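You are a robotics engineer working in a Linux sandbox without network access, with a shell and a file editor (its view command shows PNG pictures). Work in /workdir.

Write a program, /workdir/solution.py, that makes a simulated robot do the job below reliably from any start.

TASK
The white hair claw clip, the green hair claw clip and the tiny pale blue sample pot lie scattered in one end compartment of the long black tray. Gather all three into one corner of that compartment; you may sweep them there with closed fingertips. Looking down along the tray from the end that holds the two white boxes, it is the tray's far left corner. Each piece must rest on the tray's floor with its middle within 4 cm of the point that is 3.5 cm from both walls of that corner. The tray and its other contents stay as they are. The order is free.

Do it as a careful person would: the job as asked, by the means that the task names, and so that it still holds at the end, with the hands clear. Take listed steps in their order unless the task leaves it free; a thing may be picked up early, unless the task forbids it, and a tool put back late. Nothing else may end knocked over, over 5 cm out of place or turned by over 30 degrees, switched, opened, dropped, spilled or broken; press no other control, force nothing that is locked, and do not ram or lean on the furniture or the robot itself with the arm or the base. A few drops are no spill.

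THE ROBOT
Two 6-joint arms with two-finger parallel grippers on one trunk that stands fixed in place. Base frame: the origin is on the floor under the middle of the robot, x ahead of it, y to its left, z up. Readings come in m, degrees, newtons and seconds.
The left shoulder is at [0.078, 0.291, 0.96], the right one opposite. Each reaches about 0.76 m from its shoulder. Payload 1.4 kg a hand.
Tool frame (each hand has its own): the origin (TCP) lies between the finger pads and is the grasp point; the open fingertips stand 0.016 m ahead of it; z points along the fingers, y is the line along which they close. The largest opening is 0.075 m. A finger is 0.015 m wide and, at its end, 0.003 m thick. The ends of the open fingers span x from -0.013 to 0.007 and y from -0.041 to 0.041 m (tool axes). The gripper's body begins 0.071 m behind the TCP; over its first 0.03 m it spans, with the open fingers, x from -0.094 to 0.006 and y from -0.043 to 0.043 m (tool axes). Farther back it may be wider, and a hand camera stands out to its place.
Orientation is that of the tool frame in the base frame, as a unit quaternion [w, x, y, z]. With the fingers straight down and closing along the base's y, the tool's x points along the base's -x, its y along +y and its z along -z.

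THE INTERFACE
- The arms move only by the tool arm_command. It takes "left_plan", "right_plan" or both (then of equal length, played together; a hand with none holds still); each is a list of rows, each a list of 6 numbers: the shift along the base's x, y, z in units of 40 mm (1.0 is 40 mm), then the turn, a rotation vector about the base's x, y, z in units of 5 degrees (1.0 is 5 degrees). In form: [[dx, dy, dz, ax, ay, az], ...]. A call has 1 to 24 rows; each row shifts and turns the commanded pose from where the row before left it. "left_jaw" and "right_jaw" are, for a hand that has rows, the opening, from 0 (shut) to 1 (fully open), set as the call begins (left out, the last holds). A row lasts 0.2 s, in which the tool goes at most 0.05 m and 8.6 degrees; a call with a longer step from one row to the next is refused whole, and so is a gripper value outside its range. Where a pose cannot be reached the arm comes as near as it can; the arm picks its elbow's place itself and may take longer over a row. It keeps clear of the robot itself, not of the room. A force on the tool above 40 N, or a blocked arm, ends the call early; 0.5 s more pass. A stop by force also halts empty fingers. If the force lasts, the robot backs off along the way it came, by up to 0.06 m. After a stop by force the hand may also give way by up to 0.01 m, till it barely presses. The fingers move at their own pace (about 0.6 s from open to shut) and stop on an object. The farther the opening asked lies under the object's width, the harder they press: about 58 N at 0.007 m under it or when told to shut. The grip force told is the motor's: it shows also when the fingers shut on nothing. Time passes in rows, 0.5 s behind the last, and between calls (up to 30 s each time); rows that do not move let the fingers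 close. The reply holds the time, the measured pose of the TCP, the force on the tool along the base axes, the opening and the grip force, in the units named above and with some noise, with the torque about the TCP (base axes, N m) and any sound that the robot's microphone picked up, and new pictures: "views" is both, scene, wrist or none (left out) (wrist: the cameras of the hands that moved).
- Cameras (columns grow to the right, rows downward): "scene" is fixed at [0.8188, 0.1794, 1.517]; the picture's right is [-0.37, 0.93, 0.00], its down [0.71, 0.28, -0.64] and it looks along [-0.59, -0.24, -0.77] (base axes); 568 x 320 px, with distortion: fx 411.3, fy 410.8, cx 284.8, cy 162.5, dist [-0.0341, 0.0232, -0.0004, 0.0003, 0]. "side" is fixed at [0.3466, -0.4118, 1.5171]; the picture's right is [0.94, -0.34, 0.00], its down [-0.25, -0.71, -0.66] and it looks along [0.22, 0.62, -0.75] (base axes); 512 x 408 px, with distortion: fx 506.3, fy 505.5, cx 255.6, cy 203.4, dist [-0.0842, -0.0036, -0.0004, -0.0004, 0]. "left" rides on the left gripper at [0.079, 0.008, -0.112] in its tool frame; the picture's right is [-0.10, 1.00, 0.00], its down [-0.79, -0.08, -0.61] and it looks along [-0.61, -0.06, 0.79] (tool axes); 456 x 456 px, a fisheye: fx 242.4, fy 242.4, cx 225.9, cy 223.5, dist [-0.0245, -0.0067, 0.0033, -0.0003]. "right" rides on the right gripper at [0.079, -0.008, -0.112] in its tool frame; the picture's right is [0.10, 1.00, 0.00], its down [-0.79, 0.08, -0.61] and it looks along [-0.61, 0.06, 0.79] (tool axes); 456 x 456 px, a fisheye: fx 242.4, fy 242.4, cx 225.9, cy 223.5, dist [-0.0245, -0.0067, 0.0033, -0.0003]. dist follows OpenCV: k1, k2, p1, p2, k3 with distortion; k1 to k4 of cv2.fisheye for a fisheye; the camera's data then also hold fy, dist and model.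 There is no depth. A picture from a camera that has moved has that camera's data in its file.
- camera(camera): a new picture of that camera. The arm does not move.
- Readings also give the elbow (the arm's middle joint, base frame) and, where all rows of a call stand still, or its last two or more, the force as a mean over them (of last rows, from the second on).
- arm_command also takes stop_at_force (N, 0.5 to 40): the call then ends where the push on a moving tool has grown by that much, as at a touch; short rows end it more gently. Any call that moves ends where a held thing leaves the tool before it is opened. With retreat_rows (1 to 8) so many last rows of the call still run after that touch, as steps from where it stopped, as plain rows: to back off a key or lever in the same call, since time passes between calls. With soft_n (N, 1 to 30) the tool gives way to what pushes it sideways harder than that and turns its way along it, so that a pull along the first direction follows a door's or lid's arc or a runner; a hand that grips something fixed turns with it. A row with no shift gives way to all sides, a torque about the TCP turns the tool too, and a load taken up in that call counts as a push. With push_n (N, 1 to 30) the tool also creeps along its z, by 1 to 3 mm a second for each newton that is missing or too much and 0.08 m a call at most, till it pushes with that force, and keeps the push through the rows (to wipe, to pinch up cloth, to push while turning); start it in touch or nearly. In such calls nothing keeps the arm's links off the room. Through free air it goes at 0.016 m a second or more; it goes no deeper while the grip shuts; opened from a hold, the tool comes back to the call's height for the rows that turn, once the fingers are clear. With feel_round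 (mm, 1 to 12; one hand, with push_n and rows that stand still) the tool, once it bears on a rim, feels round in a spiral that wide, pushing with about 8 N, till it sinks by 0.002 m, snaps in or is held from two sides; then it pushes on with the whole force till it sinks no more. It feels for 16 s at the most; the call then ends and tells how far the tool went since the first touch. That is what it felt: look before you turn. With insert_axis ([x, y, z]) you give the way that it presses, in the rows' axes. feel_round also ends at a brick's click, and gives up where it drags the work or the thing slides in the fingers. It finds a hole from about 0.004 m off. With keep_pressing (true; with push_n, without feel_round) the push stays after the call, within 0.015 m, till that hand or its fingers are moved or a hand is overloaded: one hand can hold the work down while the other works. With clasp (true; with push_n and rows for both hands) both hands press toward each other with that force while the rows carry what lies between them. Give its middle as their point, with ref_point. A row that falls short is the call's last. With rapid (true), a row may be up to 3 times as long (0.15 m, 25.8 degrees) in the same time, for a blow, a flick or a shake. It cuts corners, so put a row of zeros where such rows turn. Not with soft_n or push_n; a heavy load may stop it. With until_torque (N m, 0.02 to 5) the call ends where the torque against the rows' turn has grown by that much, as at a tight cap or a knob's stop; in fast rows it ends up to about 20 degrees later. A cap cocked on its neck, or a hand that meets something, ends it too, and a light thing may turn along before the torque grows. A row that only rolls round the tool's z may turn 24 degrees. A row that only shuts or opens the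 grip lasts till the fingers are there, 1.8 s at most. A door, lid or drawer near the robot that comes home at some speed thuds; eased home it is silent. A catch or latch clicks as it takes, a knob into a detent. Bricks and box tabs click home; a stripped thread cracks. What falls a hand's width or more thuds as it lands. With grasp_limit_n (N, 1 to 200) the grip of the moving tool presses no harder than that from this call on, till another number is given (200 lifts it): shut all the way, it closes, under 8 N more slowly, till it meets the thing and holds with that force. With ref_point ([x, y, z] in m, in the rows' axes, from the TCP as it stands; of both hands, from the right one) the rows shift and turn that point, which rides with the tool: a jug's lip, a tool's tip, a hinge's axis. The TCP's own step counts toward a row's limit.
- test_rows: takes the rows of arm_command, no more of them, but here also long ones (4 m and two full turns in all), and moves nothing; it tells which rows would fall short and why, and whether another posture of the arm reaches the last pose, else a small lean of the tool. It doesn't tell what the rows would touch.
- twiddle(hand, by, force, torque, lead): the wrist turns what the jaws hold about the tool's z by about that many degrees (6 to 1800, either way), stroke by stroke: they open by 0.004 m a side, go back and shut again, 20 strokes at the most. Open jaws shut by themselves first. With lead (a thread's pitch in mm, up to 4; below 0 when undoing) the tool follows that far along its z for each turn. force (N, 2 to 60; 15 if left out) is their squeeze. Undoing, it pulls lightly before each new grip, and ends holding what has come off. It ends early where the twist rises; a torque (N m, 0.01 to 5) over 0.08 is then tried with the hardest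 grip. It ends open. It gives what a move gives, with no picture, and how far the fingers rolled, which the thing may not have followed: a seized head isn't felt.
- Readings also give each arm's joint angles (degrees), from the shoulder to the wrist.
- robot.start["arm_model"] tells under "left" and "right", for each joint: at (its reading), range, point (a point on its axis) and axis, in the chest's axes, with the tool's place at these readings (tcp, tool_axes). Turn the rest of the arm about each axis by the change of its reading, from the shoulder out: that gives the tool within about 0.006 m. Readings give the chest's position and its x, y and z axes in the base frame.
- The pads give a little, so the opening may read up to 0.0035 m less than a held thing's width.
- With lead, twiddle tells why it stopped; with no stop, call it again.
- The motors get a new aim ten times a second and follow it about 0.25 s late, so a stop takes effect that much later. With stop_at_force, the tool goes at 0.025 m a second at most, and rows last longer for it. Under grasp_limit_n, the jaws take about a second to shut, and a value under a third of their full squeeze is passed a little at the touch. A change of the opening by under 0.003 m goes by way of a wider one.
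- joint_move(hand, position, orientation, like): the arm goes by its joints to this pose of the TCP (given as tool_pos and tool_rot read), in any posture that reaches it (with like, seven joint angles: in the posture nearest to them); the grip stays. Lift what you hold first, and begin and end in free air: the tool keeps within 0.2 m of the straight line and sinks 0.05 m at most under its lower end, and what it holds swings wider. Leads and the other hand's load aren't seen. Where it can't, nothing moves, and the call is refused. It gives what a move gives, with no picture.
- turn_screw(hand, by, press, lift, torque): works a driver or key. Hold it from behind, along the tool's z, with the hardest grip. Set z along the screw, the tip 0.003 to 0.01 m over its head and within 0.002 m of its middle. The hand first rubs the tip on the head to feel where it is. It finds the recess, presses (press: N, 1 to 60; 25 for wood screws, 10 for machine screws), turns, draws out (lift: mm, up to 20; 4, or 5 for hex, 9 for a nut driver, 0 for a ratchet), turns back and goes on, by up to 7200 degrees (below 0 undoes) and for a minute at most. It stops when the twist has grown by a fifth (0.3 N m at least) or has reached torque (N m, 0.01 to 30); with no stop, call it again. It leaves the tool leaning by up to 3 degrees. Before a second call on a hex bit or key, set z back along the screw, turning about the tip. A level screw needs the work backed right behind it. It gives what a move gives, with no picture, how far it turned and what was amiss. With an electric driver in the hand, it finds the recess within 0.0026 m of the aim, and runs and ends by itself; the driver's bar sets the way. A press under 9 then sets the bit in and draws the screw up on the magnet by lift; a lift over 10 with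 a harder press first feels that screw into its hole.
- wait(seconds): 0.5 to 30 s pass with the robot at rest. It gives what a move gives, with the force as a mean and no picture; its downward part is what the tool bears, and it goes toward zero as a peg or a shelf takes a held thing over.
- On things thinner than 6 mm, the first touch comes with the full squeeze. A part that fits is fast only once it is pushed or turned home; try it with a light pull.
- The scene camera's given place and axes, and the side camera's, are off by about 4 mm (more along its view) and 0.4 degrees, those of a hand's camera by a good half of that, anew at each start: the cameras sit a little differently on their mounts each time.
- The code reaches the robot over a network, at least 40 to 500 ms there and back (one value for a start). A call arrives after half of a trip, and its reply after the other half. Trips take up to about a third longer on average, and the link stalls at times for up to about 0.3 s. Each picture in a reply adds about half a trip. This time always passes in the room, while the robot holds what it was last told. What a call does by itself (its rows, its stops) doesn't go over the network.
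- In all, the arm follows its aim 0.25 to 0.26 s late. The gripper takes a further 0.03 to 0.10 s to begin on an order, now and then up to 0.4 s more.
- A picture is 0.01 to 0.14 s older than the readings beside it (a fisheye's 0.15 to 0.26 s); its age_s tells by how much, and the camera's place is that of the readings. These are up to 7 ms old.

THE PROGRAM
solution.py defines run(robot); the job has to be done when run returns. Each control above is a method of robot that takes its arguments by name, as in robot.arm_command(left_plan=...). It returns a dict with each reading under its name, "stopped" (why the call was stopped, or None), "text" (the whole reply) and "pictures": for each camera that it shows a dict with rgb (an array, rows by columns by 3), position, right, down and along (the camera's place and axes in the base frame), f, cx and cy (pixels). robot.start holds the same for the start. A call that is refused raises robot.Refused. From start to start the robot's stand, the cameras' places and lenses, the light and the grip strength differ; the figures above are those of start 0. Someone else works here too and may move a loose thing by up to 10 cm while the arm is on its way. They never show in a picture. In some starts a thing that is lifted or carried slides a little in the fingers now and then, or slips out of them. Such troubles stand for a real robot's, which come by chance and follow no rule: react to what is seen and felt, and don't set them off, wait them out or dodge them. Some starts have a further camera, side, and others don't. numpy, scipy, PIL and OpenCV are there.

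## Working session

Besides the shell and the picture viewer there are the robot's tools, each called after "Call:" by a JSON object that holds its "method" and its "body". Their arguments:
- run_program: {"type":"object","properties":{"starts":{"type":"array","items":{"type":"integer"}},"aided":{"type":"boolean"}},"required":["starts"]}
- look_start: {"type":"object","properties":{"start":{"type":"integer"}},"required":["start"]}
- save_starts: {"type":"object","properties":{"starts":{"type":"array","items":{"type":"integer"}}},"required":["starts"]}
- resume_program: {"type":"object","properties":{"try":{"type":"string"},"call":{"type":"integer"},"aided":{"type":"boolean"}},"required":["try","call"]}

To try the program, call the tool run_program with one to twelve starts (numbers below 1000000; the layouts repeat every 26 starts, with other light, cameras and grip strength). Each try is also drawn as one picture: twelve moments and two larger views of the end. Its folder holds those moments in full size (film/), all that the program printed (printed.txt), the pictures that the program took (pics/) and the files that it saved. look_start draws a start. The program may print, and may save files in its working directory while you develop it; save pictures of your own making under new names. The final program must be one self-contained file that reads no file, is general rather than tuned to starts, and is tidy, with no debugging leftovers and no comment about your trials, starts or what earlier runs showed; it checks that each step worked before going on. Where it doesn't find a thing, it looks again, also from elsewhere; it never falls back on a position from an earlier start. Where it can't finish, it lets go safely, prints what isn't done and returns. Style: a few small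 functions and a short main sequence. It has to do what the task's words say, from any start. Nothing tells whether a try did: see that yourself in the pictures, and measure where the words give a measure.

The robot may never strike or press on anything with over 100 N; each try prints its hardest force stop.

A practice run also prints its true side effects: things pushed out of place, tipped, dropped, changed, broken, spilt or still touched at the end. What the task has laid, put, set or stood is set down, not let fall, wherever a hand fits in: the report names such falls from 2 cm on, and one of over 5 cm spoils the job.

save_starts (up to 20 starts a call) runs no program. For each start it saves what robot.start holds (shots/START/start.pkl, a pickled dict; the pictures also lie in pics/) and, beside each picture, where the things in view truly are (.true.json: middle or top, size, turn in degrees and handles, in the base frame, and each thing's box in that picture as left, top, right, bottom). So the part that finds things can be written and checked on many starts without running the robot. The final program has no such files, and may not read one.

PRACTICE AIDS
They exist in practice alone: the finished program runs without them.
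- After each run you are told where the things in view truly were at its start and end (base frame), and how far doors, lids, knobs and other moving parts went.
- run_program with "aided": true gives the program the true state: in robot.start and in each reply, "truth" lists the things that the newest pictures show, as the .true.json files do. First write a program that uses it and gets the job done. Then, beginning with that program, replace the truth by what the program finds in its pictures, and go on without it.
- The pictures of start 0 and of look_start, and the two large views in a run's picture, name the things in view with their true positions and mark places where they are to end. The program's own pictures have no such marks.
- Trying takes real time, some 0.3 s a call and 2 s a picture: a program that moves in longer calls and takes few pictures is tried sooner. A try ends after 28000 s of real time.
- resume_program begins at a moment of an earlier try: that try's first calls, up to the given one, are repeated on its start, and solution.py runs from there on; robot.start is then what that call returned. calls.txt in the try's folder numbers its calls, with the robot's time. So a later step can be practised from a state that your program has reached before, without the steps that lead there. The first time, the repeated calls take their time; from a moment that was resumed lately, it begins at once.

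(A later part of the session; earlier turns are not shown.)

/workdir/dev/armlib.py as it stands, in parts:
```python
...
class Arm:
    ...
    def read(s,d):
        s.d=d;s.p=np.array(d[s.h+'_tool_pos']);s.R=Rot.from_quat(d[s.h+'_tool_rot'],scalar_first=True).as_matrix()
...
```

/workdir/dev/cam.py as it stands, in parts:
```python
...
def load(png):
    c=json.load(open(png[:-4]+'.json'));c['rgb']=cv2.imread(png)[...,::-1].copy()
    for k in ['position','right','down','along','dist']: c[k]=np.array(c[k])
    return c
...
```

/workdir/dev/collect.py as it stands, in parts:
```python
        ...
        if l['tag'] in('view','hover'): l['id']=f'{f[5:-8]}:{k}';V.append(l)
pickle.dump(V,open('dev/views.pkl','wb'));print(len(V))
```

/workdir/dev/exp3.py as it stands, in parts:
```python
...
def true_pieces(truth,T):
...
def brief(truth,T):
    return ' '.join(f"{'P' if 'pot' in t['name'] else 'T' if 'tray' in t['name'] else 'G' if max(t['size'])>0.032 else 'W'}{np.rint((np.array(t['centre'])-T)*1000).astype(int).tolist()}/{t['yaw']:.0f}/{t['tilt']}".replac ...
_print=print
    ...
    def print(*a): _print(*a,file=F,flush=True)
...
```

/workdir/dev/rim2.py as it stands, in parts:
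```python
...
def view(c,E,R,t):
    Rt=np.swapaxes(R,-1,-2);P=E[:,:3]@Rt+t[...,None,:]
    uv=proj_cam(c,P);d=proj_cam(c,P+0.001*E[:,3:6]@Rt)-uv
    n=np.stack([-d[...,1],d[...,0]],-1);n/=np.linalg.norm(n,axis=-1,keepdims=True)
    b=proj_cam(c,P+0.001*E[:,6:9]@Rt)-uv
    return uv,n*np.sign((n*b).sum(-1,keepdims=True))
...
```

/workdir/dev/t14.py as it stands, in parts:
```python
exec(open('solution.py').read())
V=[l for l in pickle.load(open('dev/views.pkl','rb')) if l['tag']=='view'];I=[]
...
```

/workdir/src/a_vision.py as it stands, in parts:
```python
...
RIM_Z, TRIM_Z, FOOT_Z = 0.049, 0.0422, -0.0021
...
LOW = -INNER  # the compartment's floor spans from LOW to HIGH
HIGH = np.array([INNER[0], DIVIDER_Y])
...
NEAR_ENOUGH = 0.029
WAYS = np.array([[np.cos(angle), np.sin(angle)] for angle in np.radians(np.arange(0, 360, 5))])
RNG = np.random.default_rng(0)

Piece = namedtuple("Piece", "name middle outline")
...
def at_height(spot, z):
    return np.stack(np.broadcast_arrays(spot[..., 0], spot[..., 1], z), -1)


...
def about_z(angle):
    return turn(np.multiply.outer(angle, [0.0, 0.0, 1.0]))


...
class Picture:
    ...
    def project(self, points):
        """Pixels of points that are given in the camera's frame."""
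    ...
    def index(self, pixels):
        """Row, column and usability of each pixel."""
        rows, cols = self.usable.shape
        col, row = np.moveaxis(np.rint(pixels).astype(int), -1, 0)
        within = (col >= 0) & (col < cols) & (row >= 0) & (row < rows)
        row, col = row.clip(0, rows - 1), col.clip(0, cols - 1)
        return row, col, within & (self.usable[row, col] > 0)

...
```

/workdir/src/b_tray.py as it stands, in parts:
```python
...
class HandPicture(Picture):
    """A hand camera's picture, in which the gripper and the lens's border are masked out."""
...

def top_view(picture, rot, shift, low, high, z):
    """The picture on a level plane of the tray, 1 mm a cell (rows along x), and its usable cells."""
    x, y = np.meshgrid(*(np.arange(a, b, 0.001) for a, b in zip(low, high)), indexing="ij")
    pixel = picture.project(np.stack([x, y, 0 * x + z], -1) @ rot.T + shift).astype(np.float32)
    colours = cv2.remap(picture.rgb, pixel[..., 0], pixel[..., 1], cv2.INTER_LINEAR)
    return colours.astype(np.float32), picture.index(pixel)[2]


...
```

View /tmp/m.png

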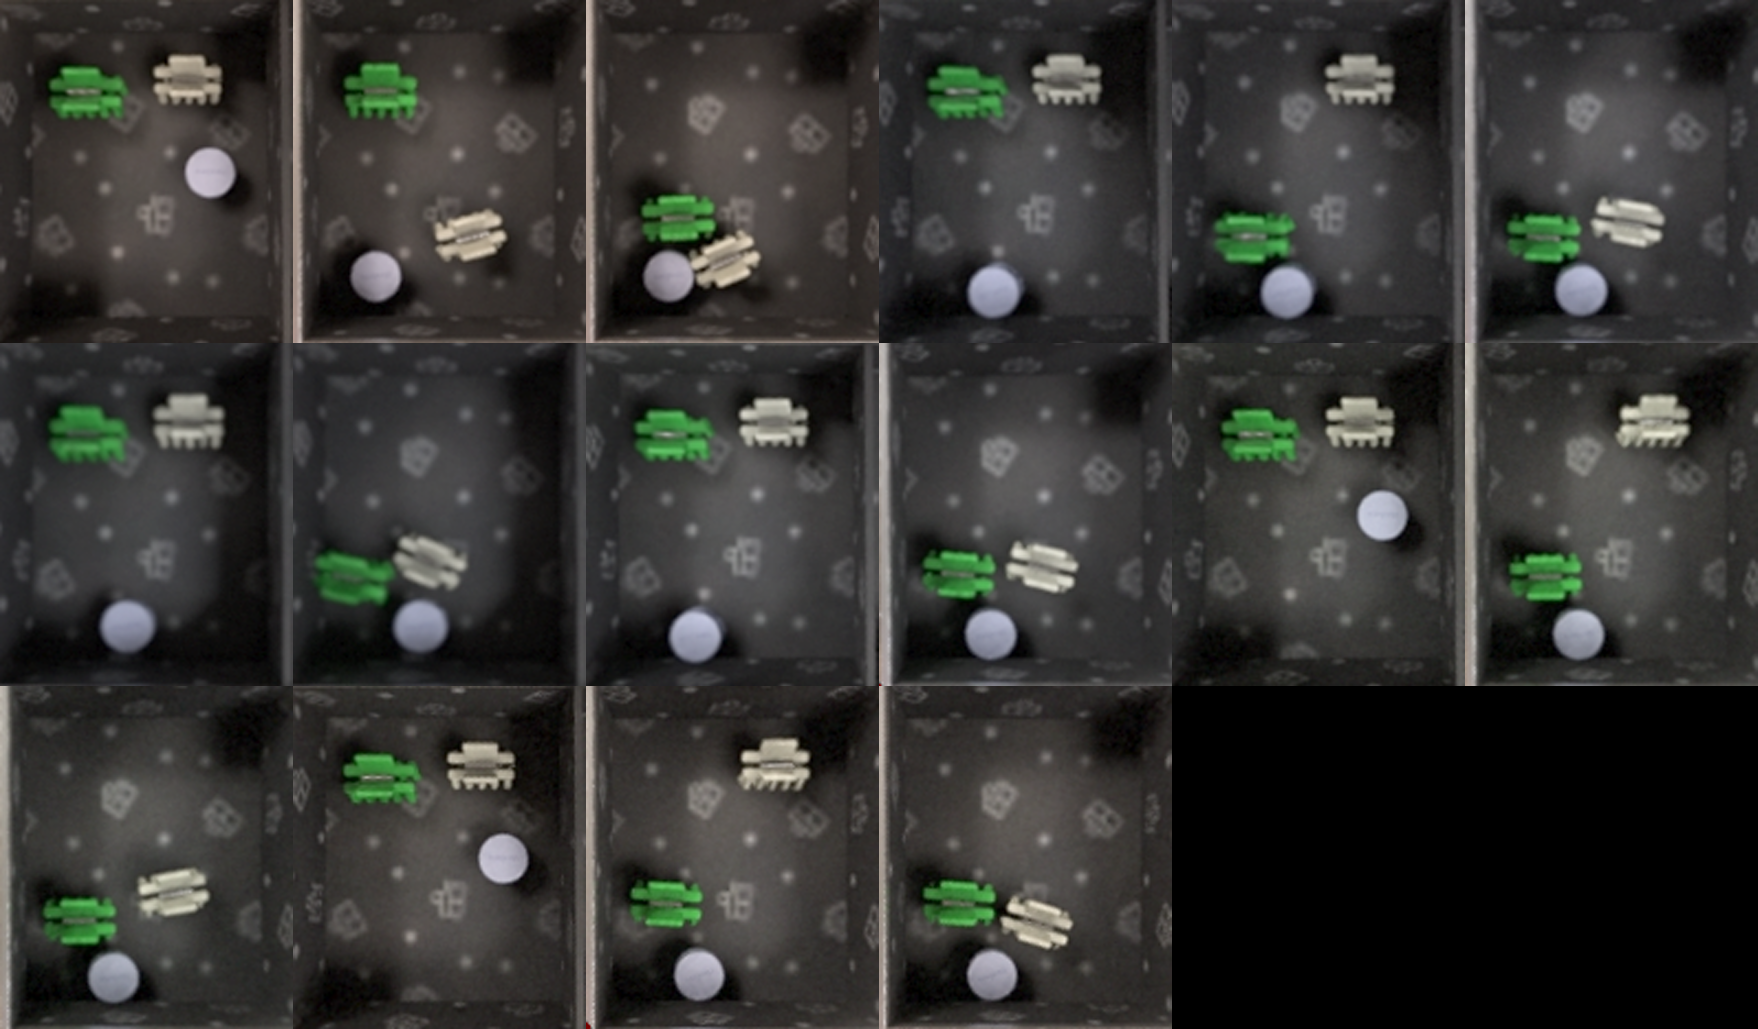

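```bash
cd /workdir && cat >> src/b_tray.py <<'E'


def colour_maps(picture, rot, shift):
    """For each piece, how much each cell of the compartment looks like it; and which cells are in view."""
    colours, seen = top_view(picture, rot, shift, LOW, HIGH, PIECE_Z)
    eye, spots = -shift @ rot, cells(LOW, HIGH)
    at_rim = spots + (eye[:2] - spots) * (RIM_Z - PIECE_Z) / (eye[2] - PIECE_Z)
    seen &= ((at_rim > LOW + 0.002) & (at_rim < HIGH - 0.002)).all(-1)
    if seen.sum() < 500:
        return [np.float32(0 * seen)] * len(SHAPES), seen
    level = colours[seen].sum(1)
    lining = colours[seen][level <= np.percentile(level, 70)].mean(0) + 1
    red, green, blue = np.moveaxis(cv2.GaussianBlur(colours, (0, 0), 0.7) / lining + 1e-3, -1, 0)
    bright = np.clip(np.maximum(green, blue) - 1.5, 0, 1) * seen
    tints = (np.clip(13 - 12.5 * blue / np.minimum(red, green), 0, 1) * (green < 1.2 * red),
             green > 1.3 * np.maximum(red, blue), blue > 1.08 * np.maximum(red, green))
    return [np.float32(bright * tint) for tint in tints], seen


def stencil(outline, low, shape):
    """The cells that an outline covers."""
    corners = np.int32(np.rint((outline - low)[:, ::-1] * 16000))
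    return cv2.fillConvexPoly(np.zeros(shape, np.uint8), corners, 255, cv2.LINE_AA, shift=4) / np.float32(255)


def find_pieces(maps):
    """The pieces whose outlines can be laid over their colours."""
    pieces = []
    for (name, shape), likeness in zip(SHAPES.items(), maps):
        outlines = shape @ about_z(ANGLES[:len(ANGLES) // 2])[:, :2, :2]
        kernels = [cv2.GaussianBlur(stencil(0.93 * outline, -0.025, (51, 51)), (0, 0), 1.5) for outline in outlines]
        cover = np.array([cv2.filter2D(likeness, -1, k / k.sum(), borderType=cv2.BORDER_CONSTANT) for k in kernels])
        best, *cell = np.unravel_index(cover.argmax(), cover.shape)
        if cover.max() > 0.4:
            middle = LOW + np.array(cell) / 1000
            pieces.append(Piece(name, middle, middle + outlines[best]))
    return pieces
E
python3 - <<'E'
s=open('/workdir/src/b_tray.py').read()
s=s.replace('''def top_view''','''def cells(low, high):
    return np.stack(np.meshgrid(*(np.arange(a, b, 0.001) for a, b in zip(low, high)), indexing="ij"), -1)


def top_view''').replace('''    x, y = np.meshgrid(*(np.arange(a, b, 0.001) for a, b in zip(low, high)), indexing="ij")
    pixel = picture.project(np.stack([x, y, 0 * x + z], -1) @''','''    pixel = picture.project(at_height(cells(low, high), z) @''')
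open('/workdir/src/b_tray.py','w').write(s)
s=open('/workdir/src/a_vision.py').read()
s=s.replace('''WAYS = np.array([[np.cos(angle), np.sin(angle)] for angle in np.radians(np.arange(0, 360, 5))])
''','''ANGLES = np.radians(np.arange(0, 360, 5))
WAYS = np.c_[np.cos(ANGLES), np.sin(ANGLES)]
CLAW = np.array([[1, 0.7], [0.6, 1], [-0.6, 1], [-1, 0.7], [-1, -0.7], [-0.6, -1], [0.6, -1], [1, -0.7]])
SHAPES = {"white clip": CLAW * [0.0155, 0.0098], "green clip": CLAW * [0.0165, 0.0105], "sample pot": 0.011 * WAYS[::3]}
PIECE_Z = 0.014  # the height at which the pieces show their outlines
''')
open('/workdir/src/a_vision.py','w').write(s)
E
cat src/a_vision.py src/b_tray.py src/c_hand.py src/d_plan.py dev/exp3.py > solution.py
cat > dev/t15.py <<'E'
exec(open('solution.py').read())
V=pickle.load(open('dev/views.pkl','rb'))
for tag in('view','hover'):
  E={}
  for l in V:
    if l['tag']!=tag: continue
    P=HandPicture(l['d'],l['side']);maps,seen=colour_maps(P,*l['cam']);F=find_pieces(maps)
    T=[t for t in l['d']['truth'] if t['name']=='lift-out tray'];T=np.r_[T[0]['centre'][:2],.803] if T else l['T']
    for p in true_pieces(l['d']['truth'],T):
        i=[p.name in n for n in SHAPES].index(True);st=stencil(p.outline,LOW,seen.shape);vis=(st*seen).sum()/st.sum();cov=(st*maps[i]).sum()/max((st*seen).sum(),1)
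        f=[f for f in F if p.name in f.name]
        ang=0
        if f and i<2: ang=(np.degrees(np.arctan2(*(f[0].outline[1]-f[0].outline[2]))-np.arctan2(*(p.outline[2]-p.outline[0])))+90)%180-90
        false=cv2.blur(maps[i]*(cv2.dilate(st,np.ones((15,15)))==0),(23,23)).max()
        E.setdefault(p.name,[]).append(np.r_[(f[0].middle-p.middle)*1000 if f else [np.nan]*2,ang,vis*100,cov*100 if vis>0.4 else np.nan,false*100])
  for n,e in E.items(): e=np.array(e);print(tag,n,len(e),'missed',np.isnan(e[:,0]).sum(),np.nanmin(e,0),np.nanmean(e,0),np.nanmax(e,0))
E
python3 dev/t15.py | sed 's/  */ /g'
```

```text
view green 31 missed 0 [ -1.4 0.5 -9.6 100. 64.7 0. ] [ -0.1 1.3 0.8 100. 77.8 0.1] [ 1.1 2. 10. 100. 91.4 0.9]
view white 31 missed 0 [ -1.4 -1.5 -15. 100. 58.1 1.8] [ -0.2 -0.4 -2.4 100. 75.4 8.7] [ 1.1 1. 3.2 100. 88.3 23.1]
view pot 31 missed 0 [ -1.9 -1.5 0. 100. 91.4 0. ] [ -0.6 0. 0. 100. 97.2 3.8] [ 1.1 0.5 0. 100. 100. 28.3]
hover green 27 missed 1 [ -0.4 0. -88.9 0. 49.5 0. ] [ 2.3 4.2 -34.3 90.2 66.5 1.7] [ 5.6 7. 5. 100. 78.3 12.2]
hover white 27 missed 5 [ -0.9 -2.5 -84.8 0.1 42. 0.2] [ 0.8 -0.8 12.7 82.2 61.6 4.7] [ 2.1 1.5 85.4 100. 78.4 32.7]
hover pot 27 missed 0 [-5.9 -7.5 0. 86.1 38.9 0. ] [-0.5 -0.2 0. 98.8 94.9 2.2] [ 3.1 1.5 0. 100. 99.8 20.6]
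```

```bash
cd /workdir && ls && wc -l src/*.py dev/exp3.py && cat src/a_vision.py src/b_tray.py
```

```text
dev
pics
runs
shots
solution.py
src
start0
  226 src/a_vision.py
  138 src/b_tray.py
  123 src/c_hand.py
  152 src/d_plan.py
   54 dev/exp3.py
  693 total
"""Sweep the two hair clips and the sample pot into the far left corner of the black tray.

Tray frame: the origin is the middle of the tray's floor, y points to the end with the white
boxes and z up, so the goal corner is at (+x, -y). Lengths are in metres, angles in radians.
"""
import itertools
from collections import namedtuple

import cv2
import numpy as np
from scipy import ndimage
from scipy.optimize import least_squares
from scipy.spatial.transform import Rotation

INNER = np.array([0.0679, 0.1745])  # half width and half length inside the walls
OUTER = np.array([0.0715, 0.1778])
RIM_Z, TRIM_Z, FOOT_Z = 0.049, 0.0422, -0.0021
DIVIDER_Y, DIVIDER_Z = -0.0622, 0.0467
LOW = -INNER  # the compartment's floor spans from LOW to HIGH
HIGH = np.array([INNER[0], DIVIDER_Y])
CORNER = np.array([INNER[0], -INNER[1]])
GOAL = CORNER + [-0.035, 0.035]

TIP = np.array([0.0, 0.0, 0.016])  # the fingers' end in the tool frame
FACE = np.array([-0.003, 0.0, -0.002])  # from the tips to where the shut fingers meet a piece
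# Cross sections of the shut hand: depth behind the tips, least and greatest x, half thickness.
SECTIONS = np.array([[0, -10, 7, 2], [6, -13, 7, 3], [16, -13, 8, 4], [27, -22, 8, 6], [51, -41, 10, 14],
                     [61, -60, 10, 17], [71, -90, 10, 21], [78, -94, 10, 21], [80, -94, 10, 45],
                     [105, -94, 10, 45], [108, -94, 100, 45], [112, -94, 100, 45]]) / 1000

SWEEP_Z, ENTRY_Z, HOVER_Z = 0.006, 0.021, 0.075  # heights of the fingertips over the floor
WALL_ROOM = 0.004
NEAR_ENOUGH = 0.029
ANGLES = np.radians(np.arange(0, 360, 5))
WAYS = np.c_[np.cos(ANGLES), np.sin(ANGLES)]
CLAW = np.array([[1, 0.7], [0.6, 1], [-0.6, 1], [-1, 0.7], [-1, -0.7], [-0.6, -1], [0.6, -1], [1, -0.7]])
SHAPES = {"white clip": CLAW * [0.0155, 0.0098], "green clip": CLAW * [0.0165, 0.0105], "sample pot": 0.011 * WAYS[::3]}
PIECE_Z = 0.014  # the height at which the pieces show their outlines
RNG = np.random.default_rng(0)

Piece = namedtuple("Piece", "name middle outline")
Stroke = namedtuple("Stroke", "middle way twist rake lean flip entry landing touch end risk")


def transposed(rot):
    return np.swapaxes(rot, -1, -2)


def at_height(spot, z):
    return np.stack(np.broadcast_arrays(spot[..., 0], spot[..., 1], z), -1)


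def turn(rotvec):
    rotvec = np.asarray(rotvec, float)
    return Rotation.from_rotvec(rotvec.reshape(-1, 3)).as_matrix().reshape(rotvec.shape + (3,))


def turn_between(start, end):
    change = end @ transposed(start)
    return Rotation.from_matrix(change.reshape(-1, 3, 3)).as_rotvec().reshape(change.shape[:-1])


def about_z(angle):
    return turn(np.multiply.outer(angle, [0.0, 0.0, 1.0]))


def apply(rot, vec):
    return (rot @ np.asarray(vec)[..., None])[..., 0]


def norm(vec):
    return np.linalg.norm(vec, axis=-1)


# ---------------------------------------------------------------- fitting edge models to pictures

class Picture:
    """A camera picture with its lens model and a mask of the pixels that may be used."""

    def __init__(self, data):
        self.data = data
        self.rgb = np.asarray(data["rgb"], np.uint8)
        self.rot = np.array([data["right"], data["down"], data["along"]], float).T
        self.pos = np.array(data["position"], float)
        self.grey = cv2.GaussianBlur(self.rgb.mean(axis=2, dtype=np.float32), (0, 0), 0.6)
        self.usable = np.ones(self.grey.shape, np.uint8)

    def project(self, points):
        """Pixels of points that are given in the camera's frame."""
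        lens = self.data
        k = np.r_[lens.get("dist", []), np.zeros(5)]
        x, y, z = np.moveaxis(points, -1, 0)
        if lens.get("model") == "fisheye":
            r = np.hypot(x, y) + 1e-12
            angle = np.arctan2(r, z)
            scale = angle * np.polyval([k[3], k[2], k[1], k[0], 1], angle ** 2) / r
            u, v = x * scale, y * scale
        else:
            x, y = x / np.maximum(z, 1e-3), y / np.maximum(z, 1e-3)
            r2 = np.minimum(x * x + y * y, 1.5)
            scale = np.polyval([k[4], k[1], k[0], 1], r2)
            u = x * scale + 2 * k[2] * x * y + k[3] * (r2 + 2 * x * x)
            v = y * scale + 2 * k[3] * x * y + k[2] * (r2 + 2 * y * y)
        return np.stack([lens["f"] * u + lens["cx"], lens.get("fy", lens["f"]) * v + lens["cy"]], -1)

    def index(self, pixels):
        """Row, column and usability of each pixel."""
        rows, cols = self.usable.shape
        col, row = np.moveaxis(np.rint(pixels).astype(int), -1, 0)
        within = (col >= 0) & (col < cols) & (row >= 0) & (row < rows)
        row, col = row.clip(0, rows - 1), col.clip(0, cols - 1)
        return row, col, within & (self.usable[row, col] > 0)

    def project_edges(self, edges, rot, shift):
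        """Pixels of edge samples, and the normals there that point to the brighter side."""
        point, along, bright = (edges[:, i] @ transposed(rot) for i in range(3))
        point = point + shift[..., None, :]
        pixel = self.project(point)
        normal = (self.project(point + 0.001 * along) - pixel)[..., ::-1] * [1, -1]
        side = np.sign((normal * (self.project(point + 0.001 * bright) - pixel)).sum(-1))
        return pixel, normal * (side / (norm(normal) + 1e-9))[..., None]

    def edge_strength(self, bins=16):
        """For each direction, a map of how clearly the picture brightens that way (0 to 1)."""
        gy, gx = np.gradient(cv2.GaussianBlur(self.grey, (0, 0), 0.8))
        slope, angle = np.hypot(gx, gy), np.arctan2(gy, gx)
        level = 0.1 * np.percentile(self.grey, 75)
        strength = slope / (slope + level)
        return [strength * np.clip(6 * np.cos(angle - 2 * np.pi * i / bins) - 4.8, 0, 1)
                for i in range(bins)]

    def nearest_edges(self, pixel, normal, reach):
        """The steepest brightening within reach along each normal, and whether there is one."""
        steps = np.arange(-reach - 0.5, reach + 0.6, 0.5)
        line = pixel[:, None] + steps[:, None] * normal[:, None]
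        tangent = (normal[:, ::-1] * [1, -1])[:, None]
        profile = np.mean([ndimage.map_coordinates(self.grey, (line + d * tangent).T[::-1], mode="nearest").T
                           for d in (-1.5, 0, 1.5)], axis=0)
        slope = profile[:, 2:] - profile[:, :-2]
        best = slope.argmax(1)
        peak = best.clip(1, slope.shape[1] - 2)
        a, b, c = (slope[np.arange(len(peak)), peak + d] for d in (-1, 0, 1))
        found = (best == peak) & (b > 2.5) & self.index(pixel)[2]
        offset = steps[peak + 1] + found * 0.25 * (a - c) / np.minimum(a - 2 * b + c, -1e-6)
        return pixel + offset[:, None] * normal, found


def edge(start, end, bright, spacing=0.006):
    """Samples of a straight edge: each holds a point, the edge's direction and its bright side."""
    start, span = np.array(start, float), np.subtract(end, start)
    parts = np.linspace(0, 1, int(norm(span) / spacing) + 2)[1:-1]
    return [[start + part * span, span / norm(span), bright] for part in parts]


def search_pose(views, guess, spread, count):
    """Evolve random poses until the edge models lie on the pictures' edges.

    A view is (picture, edges, place), where place(pose) maps the model to the camera's frame.
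    """
    poses = guess + RNG.normal(size=(count, len(guess))) * spread
    poses[0] = guess
    strengths = [picture.edge_strength() for picture, _, _ in views]
    for blur in (9, 7, 5, 4, 3, 2, 2, 1, 1):
        score = -0.002 * (((poses - guess) / spread) ** 2).sum(1)
        for (picture, edges, place), strength in zip(views, strengths):
            disc = cv2.getStructuringElement(cv2.MORPH_ELLIPSE, (2 * blur - 1,) * 2)
            maps = np.array([cv2.GaussianBlur(cv2.dilate(m, disc), (0, 0), 0.6 * blur) for m in strength])
            pixel, normal = picture.project_edges(edges[::3], *place(poses))
            row, col, seen = picture.index(pixel)
            way = np.rint(np.arctan2(normal[..., 1], normal[..., 0]) / (2 * np.pi) * len(maps)).astype(int)
            score += np.where(seen, maps[way % len(maps), row, col], 0.3).mean(1) / len(views)
        best = poses[np.argsort(-score)[:40]]
        a, b, c = best[RNG.integers(len(best), size=(3, 500))]
        poses = np.vstack([best, guess, a + RNG.uniform(0, 0.8, (len(a), 1)) * (b - c)])
    return best[0]


def refine_pose(views, pose, guess, spread):
    """Least-squares fit to the nearest edges; also gives the share of edge samples that match."""
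    def distances(pose):
        return np.concatenate([((picture.project_edges(edges, *place(pose))[0] - hit) * normal).sum(1)[found]
                               for (picture, edges, place), (normal, hit, found) in zip(views, matches)])

    def residuals(pose):
        d = distances(pose) / 0.5
        return np.r_[np.sign(d) * np.sqrt(np.log1p(d * d)), (pose - guess) / spread]

    for reach in (3, 2, 2):
        matches, seen = [], 0
        for picture, edges, place in views:
            pixel, normal = picture.project_edges(edges, *place(pose))
            matches.append((normal, *picture.nearest_edges(pixel, normal, reach)))
            seen += picture.index(pixel)[2].sum()
        pose = least_squares(residuals, pose, x_scale=spread, max_nfev=30).x
    return pose, (abs(distances(pose)) < 1).sum() / max(seen, 60)


def fit_pose(views, guess, spread, count=1500):
    guess, spread = np.asarray(guess, float), np.asarray(spread, float)
    return refine_pose(views, search_pose(views, guess, spread, count), guess, spread)


def tray_edges(eye=None, fine=True):
    """The tray's rim and, given an eye (tray frame), the other edges that show from there."""
    def side(half, z, out, bright):
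        middle, run = out * half, out[::-1] * half
        return edge([*(middle - run), z], [*(middle + run), z], bright)

    walls = np.array([[1, 0], [0, 1], [-1, 0], [0, -1]])
    edges = [sample for out in walls for sample in side(INNER, RIM_Z, out, [*out, 0])]
    if eye is None:
        return np.array(edges, float)
    for out, corner in zip(walls, walls + np.roll(walls, 1, axis=0)):
        slant = out @ (eye[:2] - out * OUTER) / eye[2]
        if slant > 0.1:
            edges += side(OUTER, FOOT_Z, out, [*out, 0])
        if fine and abs(slant) > 0.3:
            edges += side(OUTER if slant > 0 else INNER, TRIM_Z, out, [0, 0, 1])[::2]
        slants = (corner * eye[:2] - OUTER) / eye[2]
        if slants.max() > 0.1 and slants.min() < 0:
            edges += edge([*(corner * OUTER), 0], [*(corner * OUTER), TRIM_Z], [*corner, 0])
    if fine:
        edges += edge([LOW[0], DIVIDER_Y, DIVIDER_Z], [*HIGH, DIVIDER_Z], [0, 1, 0])
    return np.array(edges, float)


def finger_edges(side, opening):
    """The outline of the open fingers and of their slider as the hand's camera sees it."""
    outline = [((8.3, 1.0, 14.5), (8.3, 5.3, -9.0), 1), ((8.2, 5.1, -11.0), (10.0, 17.1, -45.0), 1),
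               ((9.9, 20.2, -50.0), (9.9, 20.2, -61.0), 1), ((-12.0, 0.0, 10.0), (-42.3, 0.0, -37.0), -1)]
    edges = []
    for sign, (start, end, outward) in itertools.product((-1, 1), outline):
        ends = (np.array([start, end]) / 1000 + [0, opening / 2, 0]) * [1, sign, 1]
        edges += edge(*ends, [0, sign * outward, 0], 0.002)
    sign = 1 if side == "left" else -1
    edges += edge([0.0084, sign * 0.006, -0.064], [0.0084, sign * 0.025, -0.064], [0, 0, 1], 0.002)
    return np.array(edges, float)


class HandPicture(Picture):
    """A hand camera's picture, in which the gripper and the lens's border are masked out."""

    def __init__(self, reply, side):
        super().__init__(reply["pictures"][side])
        self.opening = reply[f"{side}_opening"]
        self.tool_pos, self.tool_rot = tool_pose(reply, side)
        self.mount = self.rot.T @ self.tool_rot, self.rot.T @ (self.tool_pos - self.pos)
        finger = np.array([[8, -4, 22], [8, 6, 22], [8, 28, -45], [8, 28, -75], [-60, -4, -50], [8, -4, -75]])
        parts = [(finger + [0, 500 * self.opening, 0]) * [1, sign, 1] for sign in (-1, 1)]
        parts += [np.array([[x, y + dy, z] for x, z in ((6, -60), (0, -100), (-10, -150)) for dy in (0, 20)])
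                  for y in range(-40, 40, 20)]
        self.usable[:] = 0
        cv2.circle(self.usable, (int(self.data["cx"]), int(self.data["cy"])), int(1.06 * self.data["f"]), 1, -1)
        for part in parts:
            pixels = self.project(part / 1000 @ self.mount[0].T + self.mount[1])
            cv2.fillConvexPoly(self.usable, cv2.convexHull(pixels.astype(np.int32)), 0)


def tool_pose(reply, side):
    return np.array(reply[f"{side}_tool_pos"]), Rotation.from_quat(np.roll(reply[f"{side}_tool_rot"], -1)).as_matrix()


# ---------------------------------------------------------------- finding the tray and the pieces

def cells(low, high):
    return np.stack(np.meshgrid(*(np.arange(a, b, 0.001) for a, b in zip(low, high)), indexing="ij"), -1)


def top_view(picture, rot, shift, low, high, z):
    """The picture on a level plane of the tray, 1 mm a cell (rows along x), and its usable cells."""
    pixel = picture.project(at_height(cells(low, high), z) @ rot.T + shift).astype(np.float32)
    colours = cv2.remap(picture.rgb, pixel[..., 0], pixel[..., 1], cv2.INTER_LINEAR)
    return colours.astype(np.float32), picture.index(pixel)[2]


def level_view(picture, near=None):
    """The view of a level tray at the pose (x, y, z, yaw); with a pose near it, of its walls too."""
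    def place(pose):
        return picture.rot.T @ about_z(pose[..., 3]), (pose[..., :3] - picture.pos) @ picture.rot

    eye = None if near is None else about_z(near[3]).T @ (picture.pos - near[:3])
    return picture, tray_edges(eye, fine=False), place


def black_patches(pictures, count=5):
    """Rough tray poses within the arms' reach: black patches of its size on a brighter ground."""
    grid = np.meshgrid(np.arange(0.25, 0.85, 0.02), np.arange(-0.5, 0.5, 0.02), np.arange(0.68, 0.95, 0.04),
                       np.arange(0, np.pi, np.pi / 12))
    poses = np.stack(grid, -1).reshape(-1, 4)
    rim, _, outward = np.swapaxes(tray_edges()[::7], 0, 1)
    points = np.vstack([rim - 0.015 * outward, rim + 0.045 * outward]) - [0, 0, RIM_Z / 2]
    score = 0
    for picture, _, place in map(level_view, pictures):
        ground = cv2.morphologyEx(picture.rgb.max(axis=2), cv2.MORPH_OPEN, np.ones((7, 7)))
        black = cv2.blur(np.float32(ground < 0.4 * np.percentile(ground, 75)), (7, 7))
        rot, shift = place(poses)
        row, col, seen = picture.index(picture.project(points @ np.swapaxes(rot, 1, 2) + shift[:, None]))
        inner, outer = np.split(np.where(seen, black[row, col], 0.4), 2, axis=1)
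        score = score + inner.mean(1) - outer.mean(1)
    for _ in range(count):
        best = poses[score.argmax()]
        score[(norm(poses[:, :3] - best[:3]) < 0.05) & (abs(np.sin(poses[:, 3] - best[3])) < 0.3)] = -np.inf
        yield best


def brightness(pictures, pose, low, high):
    """How white a part of the tray looks."""
    cells = [top_view(picture, *place(pose), low, high, 0.02) for picture, _, place in map(level_view, pictures)]
    return np.concatenate([[0]] + [colours.min(axis=2)[seen] for colours, seen in cells]).mean()


def find_tray(fixed, others):
    """The tray's rotation and position in the base frame, or None where no fixed camera shows it."""
    spread = np.array([0.02, 0.02, 0.03, 0.12])
    trials = []
    for guess in black_patches(fixed + others):
        pose = search_pose([level_view(picture, guess) for picture in fixed], guess, spread, 2000)
        trials.append([fit_pose([level_view(picture, pose)], pose, spread / 3, 300) for picture in fixed])
        if max(share for _, share in trials[-1]) > 0.8:
            break
    poses = [pose for pose, share in max(trials, key=lambda fits: sum(s for _, s in fits)) if share > 0.6]
    if not poses:
        return None
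    pose = np.mean(poses, axis=0)
    if brightness(fixed + others, pose, LOW, HIGH) > brightness(fixed + others, pose, -HIGH, -LOW):
        pose[3] += np.pi
    return about_z(pose[3]), pose[:3]


def colour_maps(picture, rot, shift):
    """For each piece, how much each cell of the compartment looks like it; and which cells are in view."""
    colours, seen = top_view(picture, rot, shift, LOW, HIGH, PIECE_Z)
    eye, spots = -shift @ rot, cells(LOW, HIGH)
    at_rim = spots + (eye[:2] - spots) * (RIM_Z - PIECE_Z) / (eye[2] - PIECE_Z)
    seen &= ((at_rim > LOW + 0.002) & (at_rim < HIGH - 0.002)).all(-1)
    if seen.sum() < 500:
        return [np.float32(0 * seen)] * len(SHAPES), seen
    level = colours[seen].sum(1)
    lining = colours[seen][level <= np.percentile(level, 70)].mean(0) + 1
    red, green, blue = np.moveaxis(cv2.GaussianBlur(colours, (0, 0), 0.7) / lining + 1e-3, -1, 0)
    bright = np.clip(np.maximum(green, blue) - 1.5, 0, 1) * seen
    tints = (np.clip(13 - 12.5 * blue / np.minimum(red, green), 0, 1) * (green < 1.2 * red),
             green > 1.3 * np.maximum(red, blue), blue > 1.08 * np.maximum(red, green))
    return [np.float32(bright * tint) for tint in tints], seen


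def stencil(outline, low, shape):
    """The cells that an outline covers."""
    corners = np.int32(np.rint((outline - low)[:, ::-1] * 16000))
    return cv2.fillConvexPoly(np.zeros(shape, np.uint8), corners, 255, cv2.LINE_AA, shift=4) / np.float32(255)


def find_pieces(maps):
    """The pieces whose outlines can be laid over their colours."""
    pieces = []
    for (name, shape), likeness in zip(SHAPES.items(), maps):
        outlines = shape @ about_z(ANGLES[:len(ANGLES) // 2])[:, :2, :2]
        kernels = [cv2.GaussianBlur(stencil(0.93 * outline, -0.025, (51, 51)), (0, 0), 1.5) for outline in outlines]
        cover = np.array([cv2.filter2D(likeness, -1, k / k.sum(), borderType=cv2.BORDER_CONSTANT) for k in kernels])
        best, *cell = np.unravel_index(cover.argmax(), cover.shape)
        if cover.max() > 0.4:
            middle = LOW + np.array(cell) / 1000
            pieces.append(Piece(name, middle, middle + outlines[best]))
    return pieces
```

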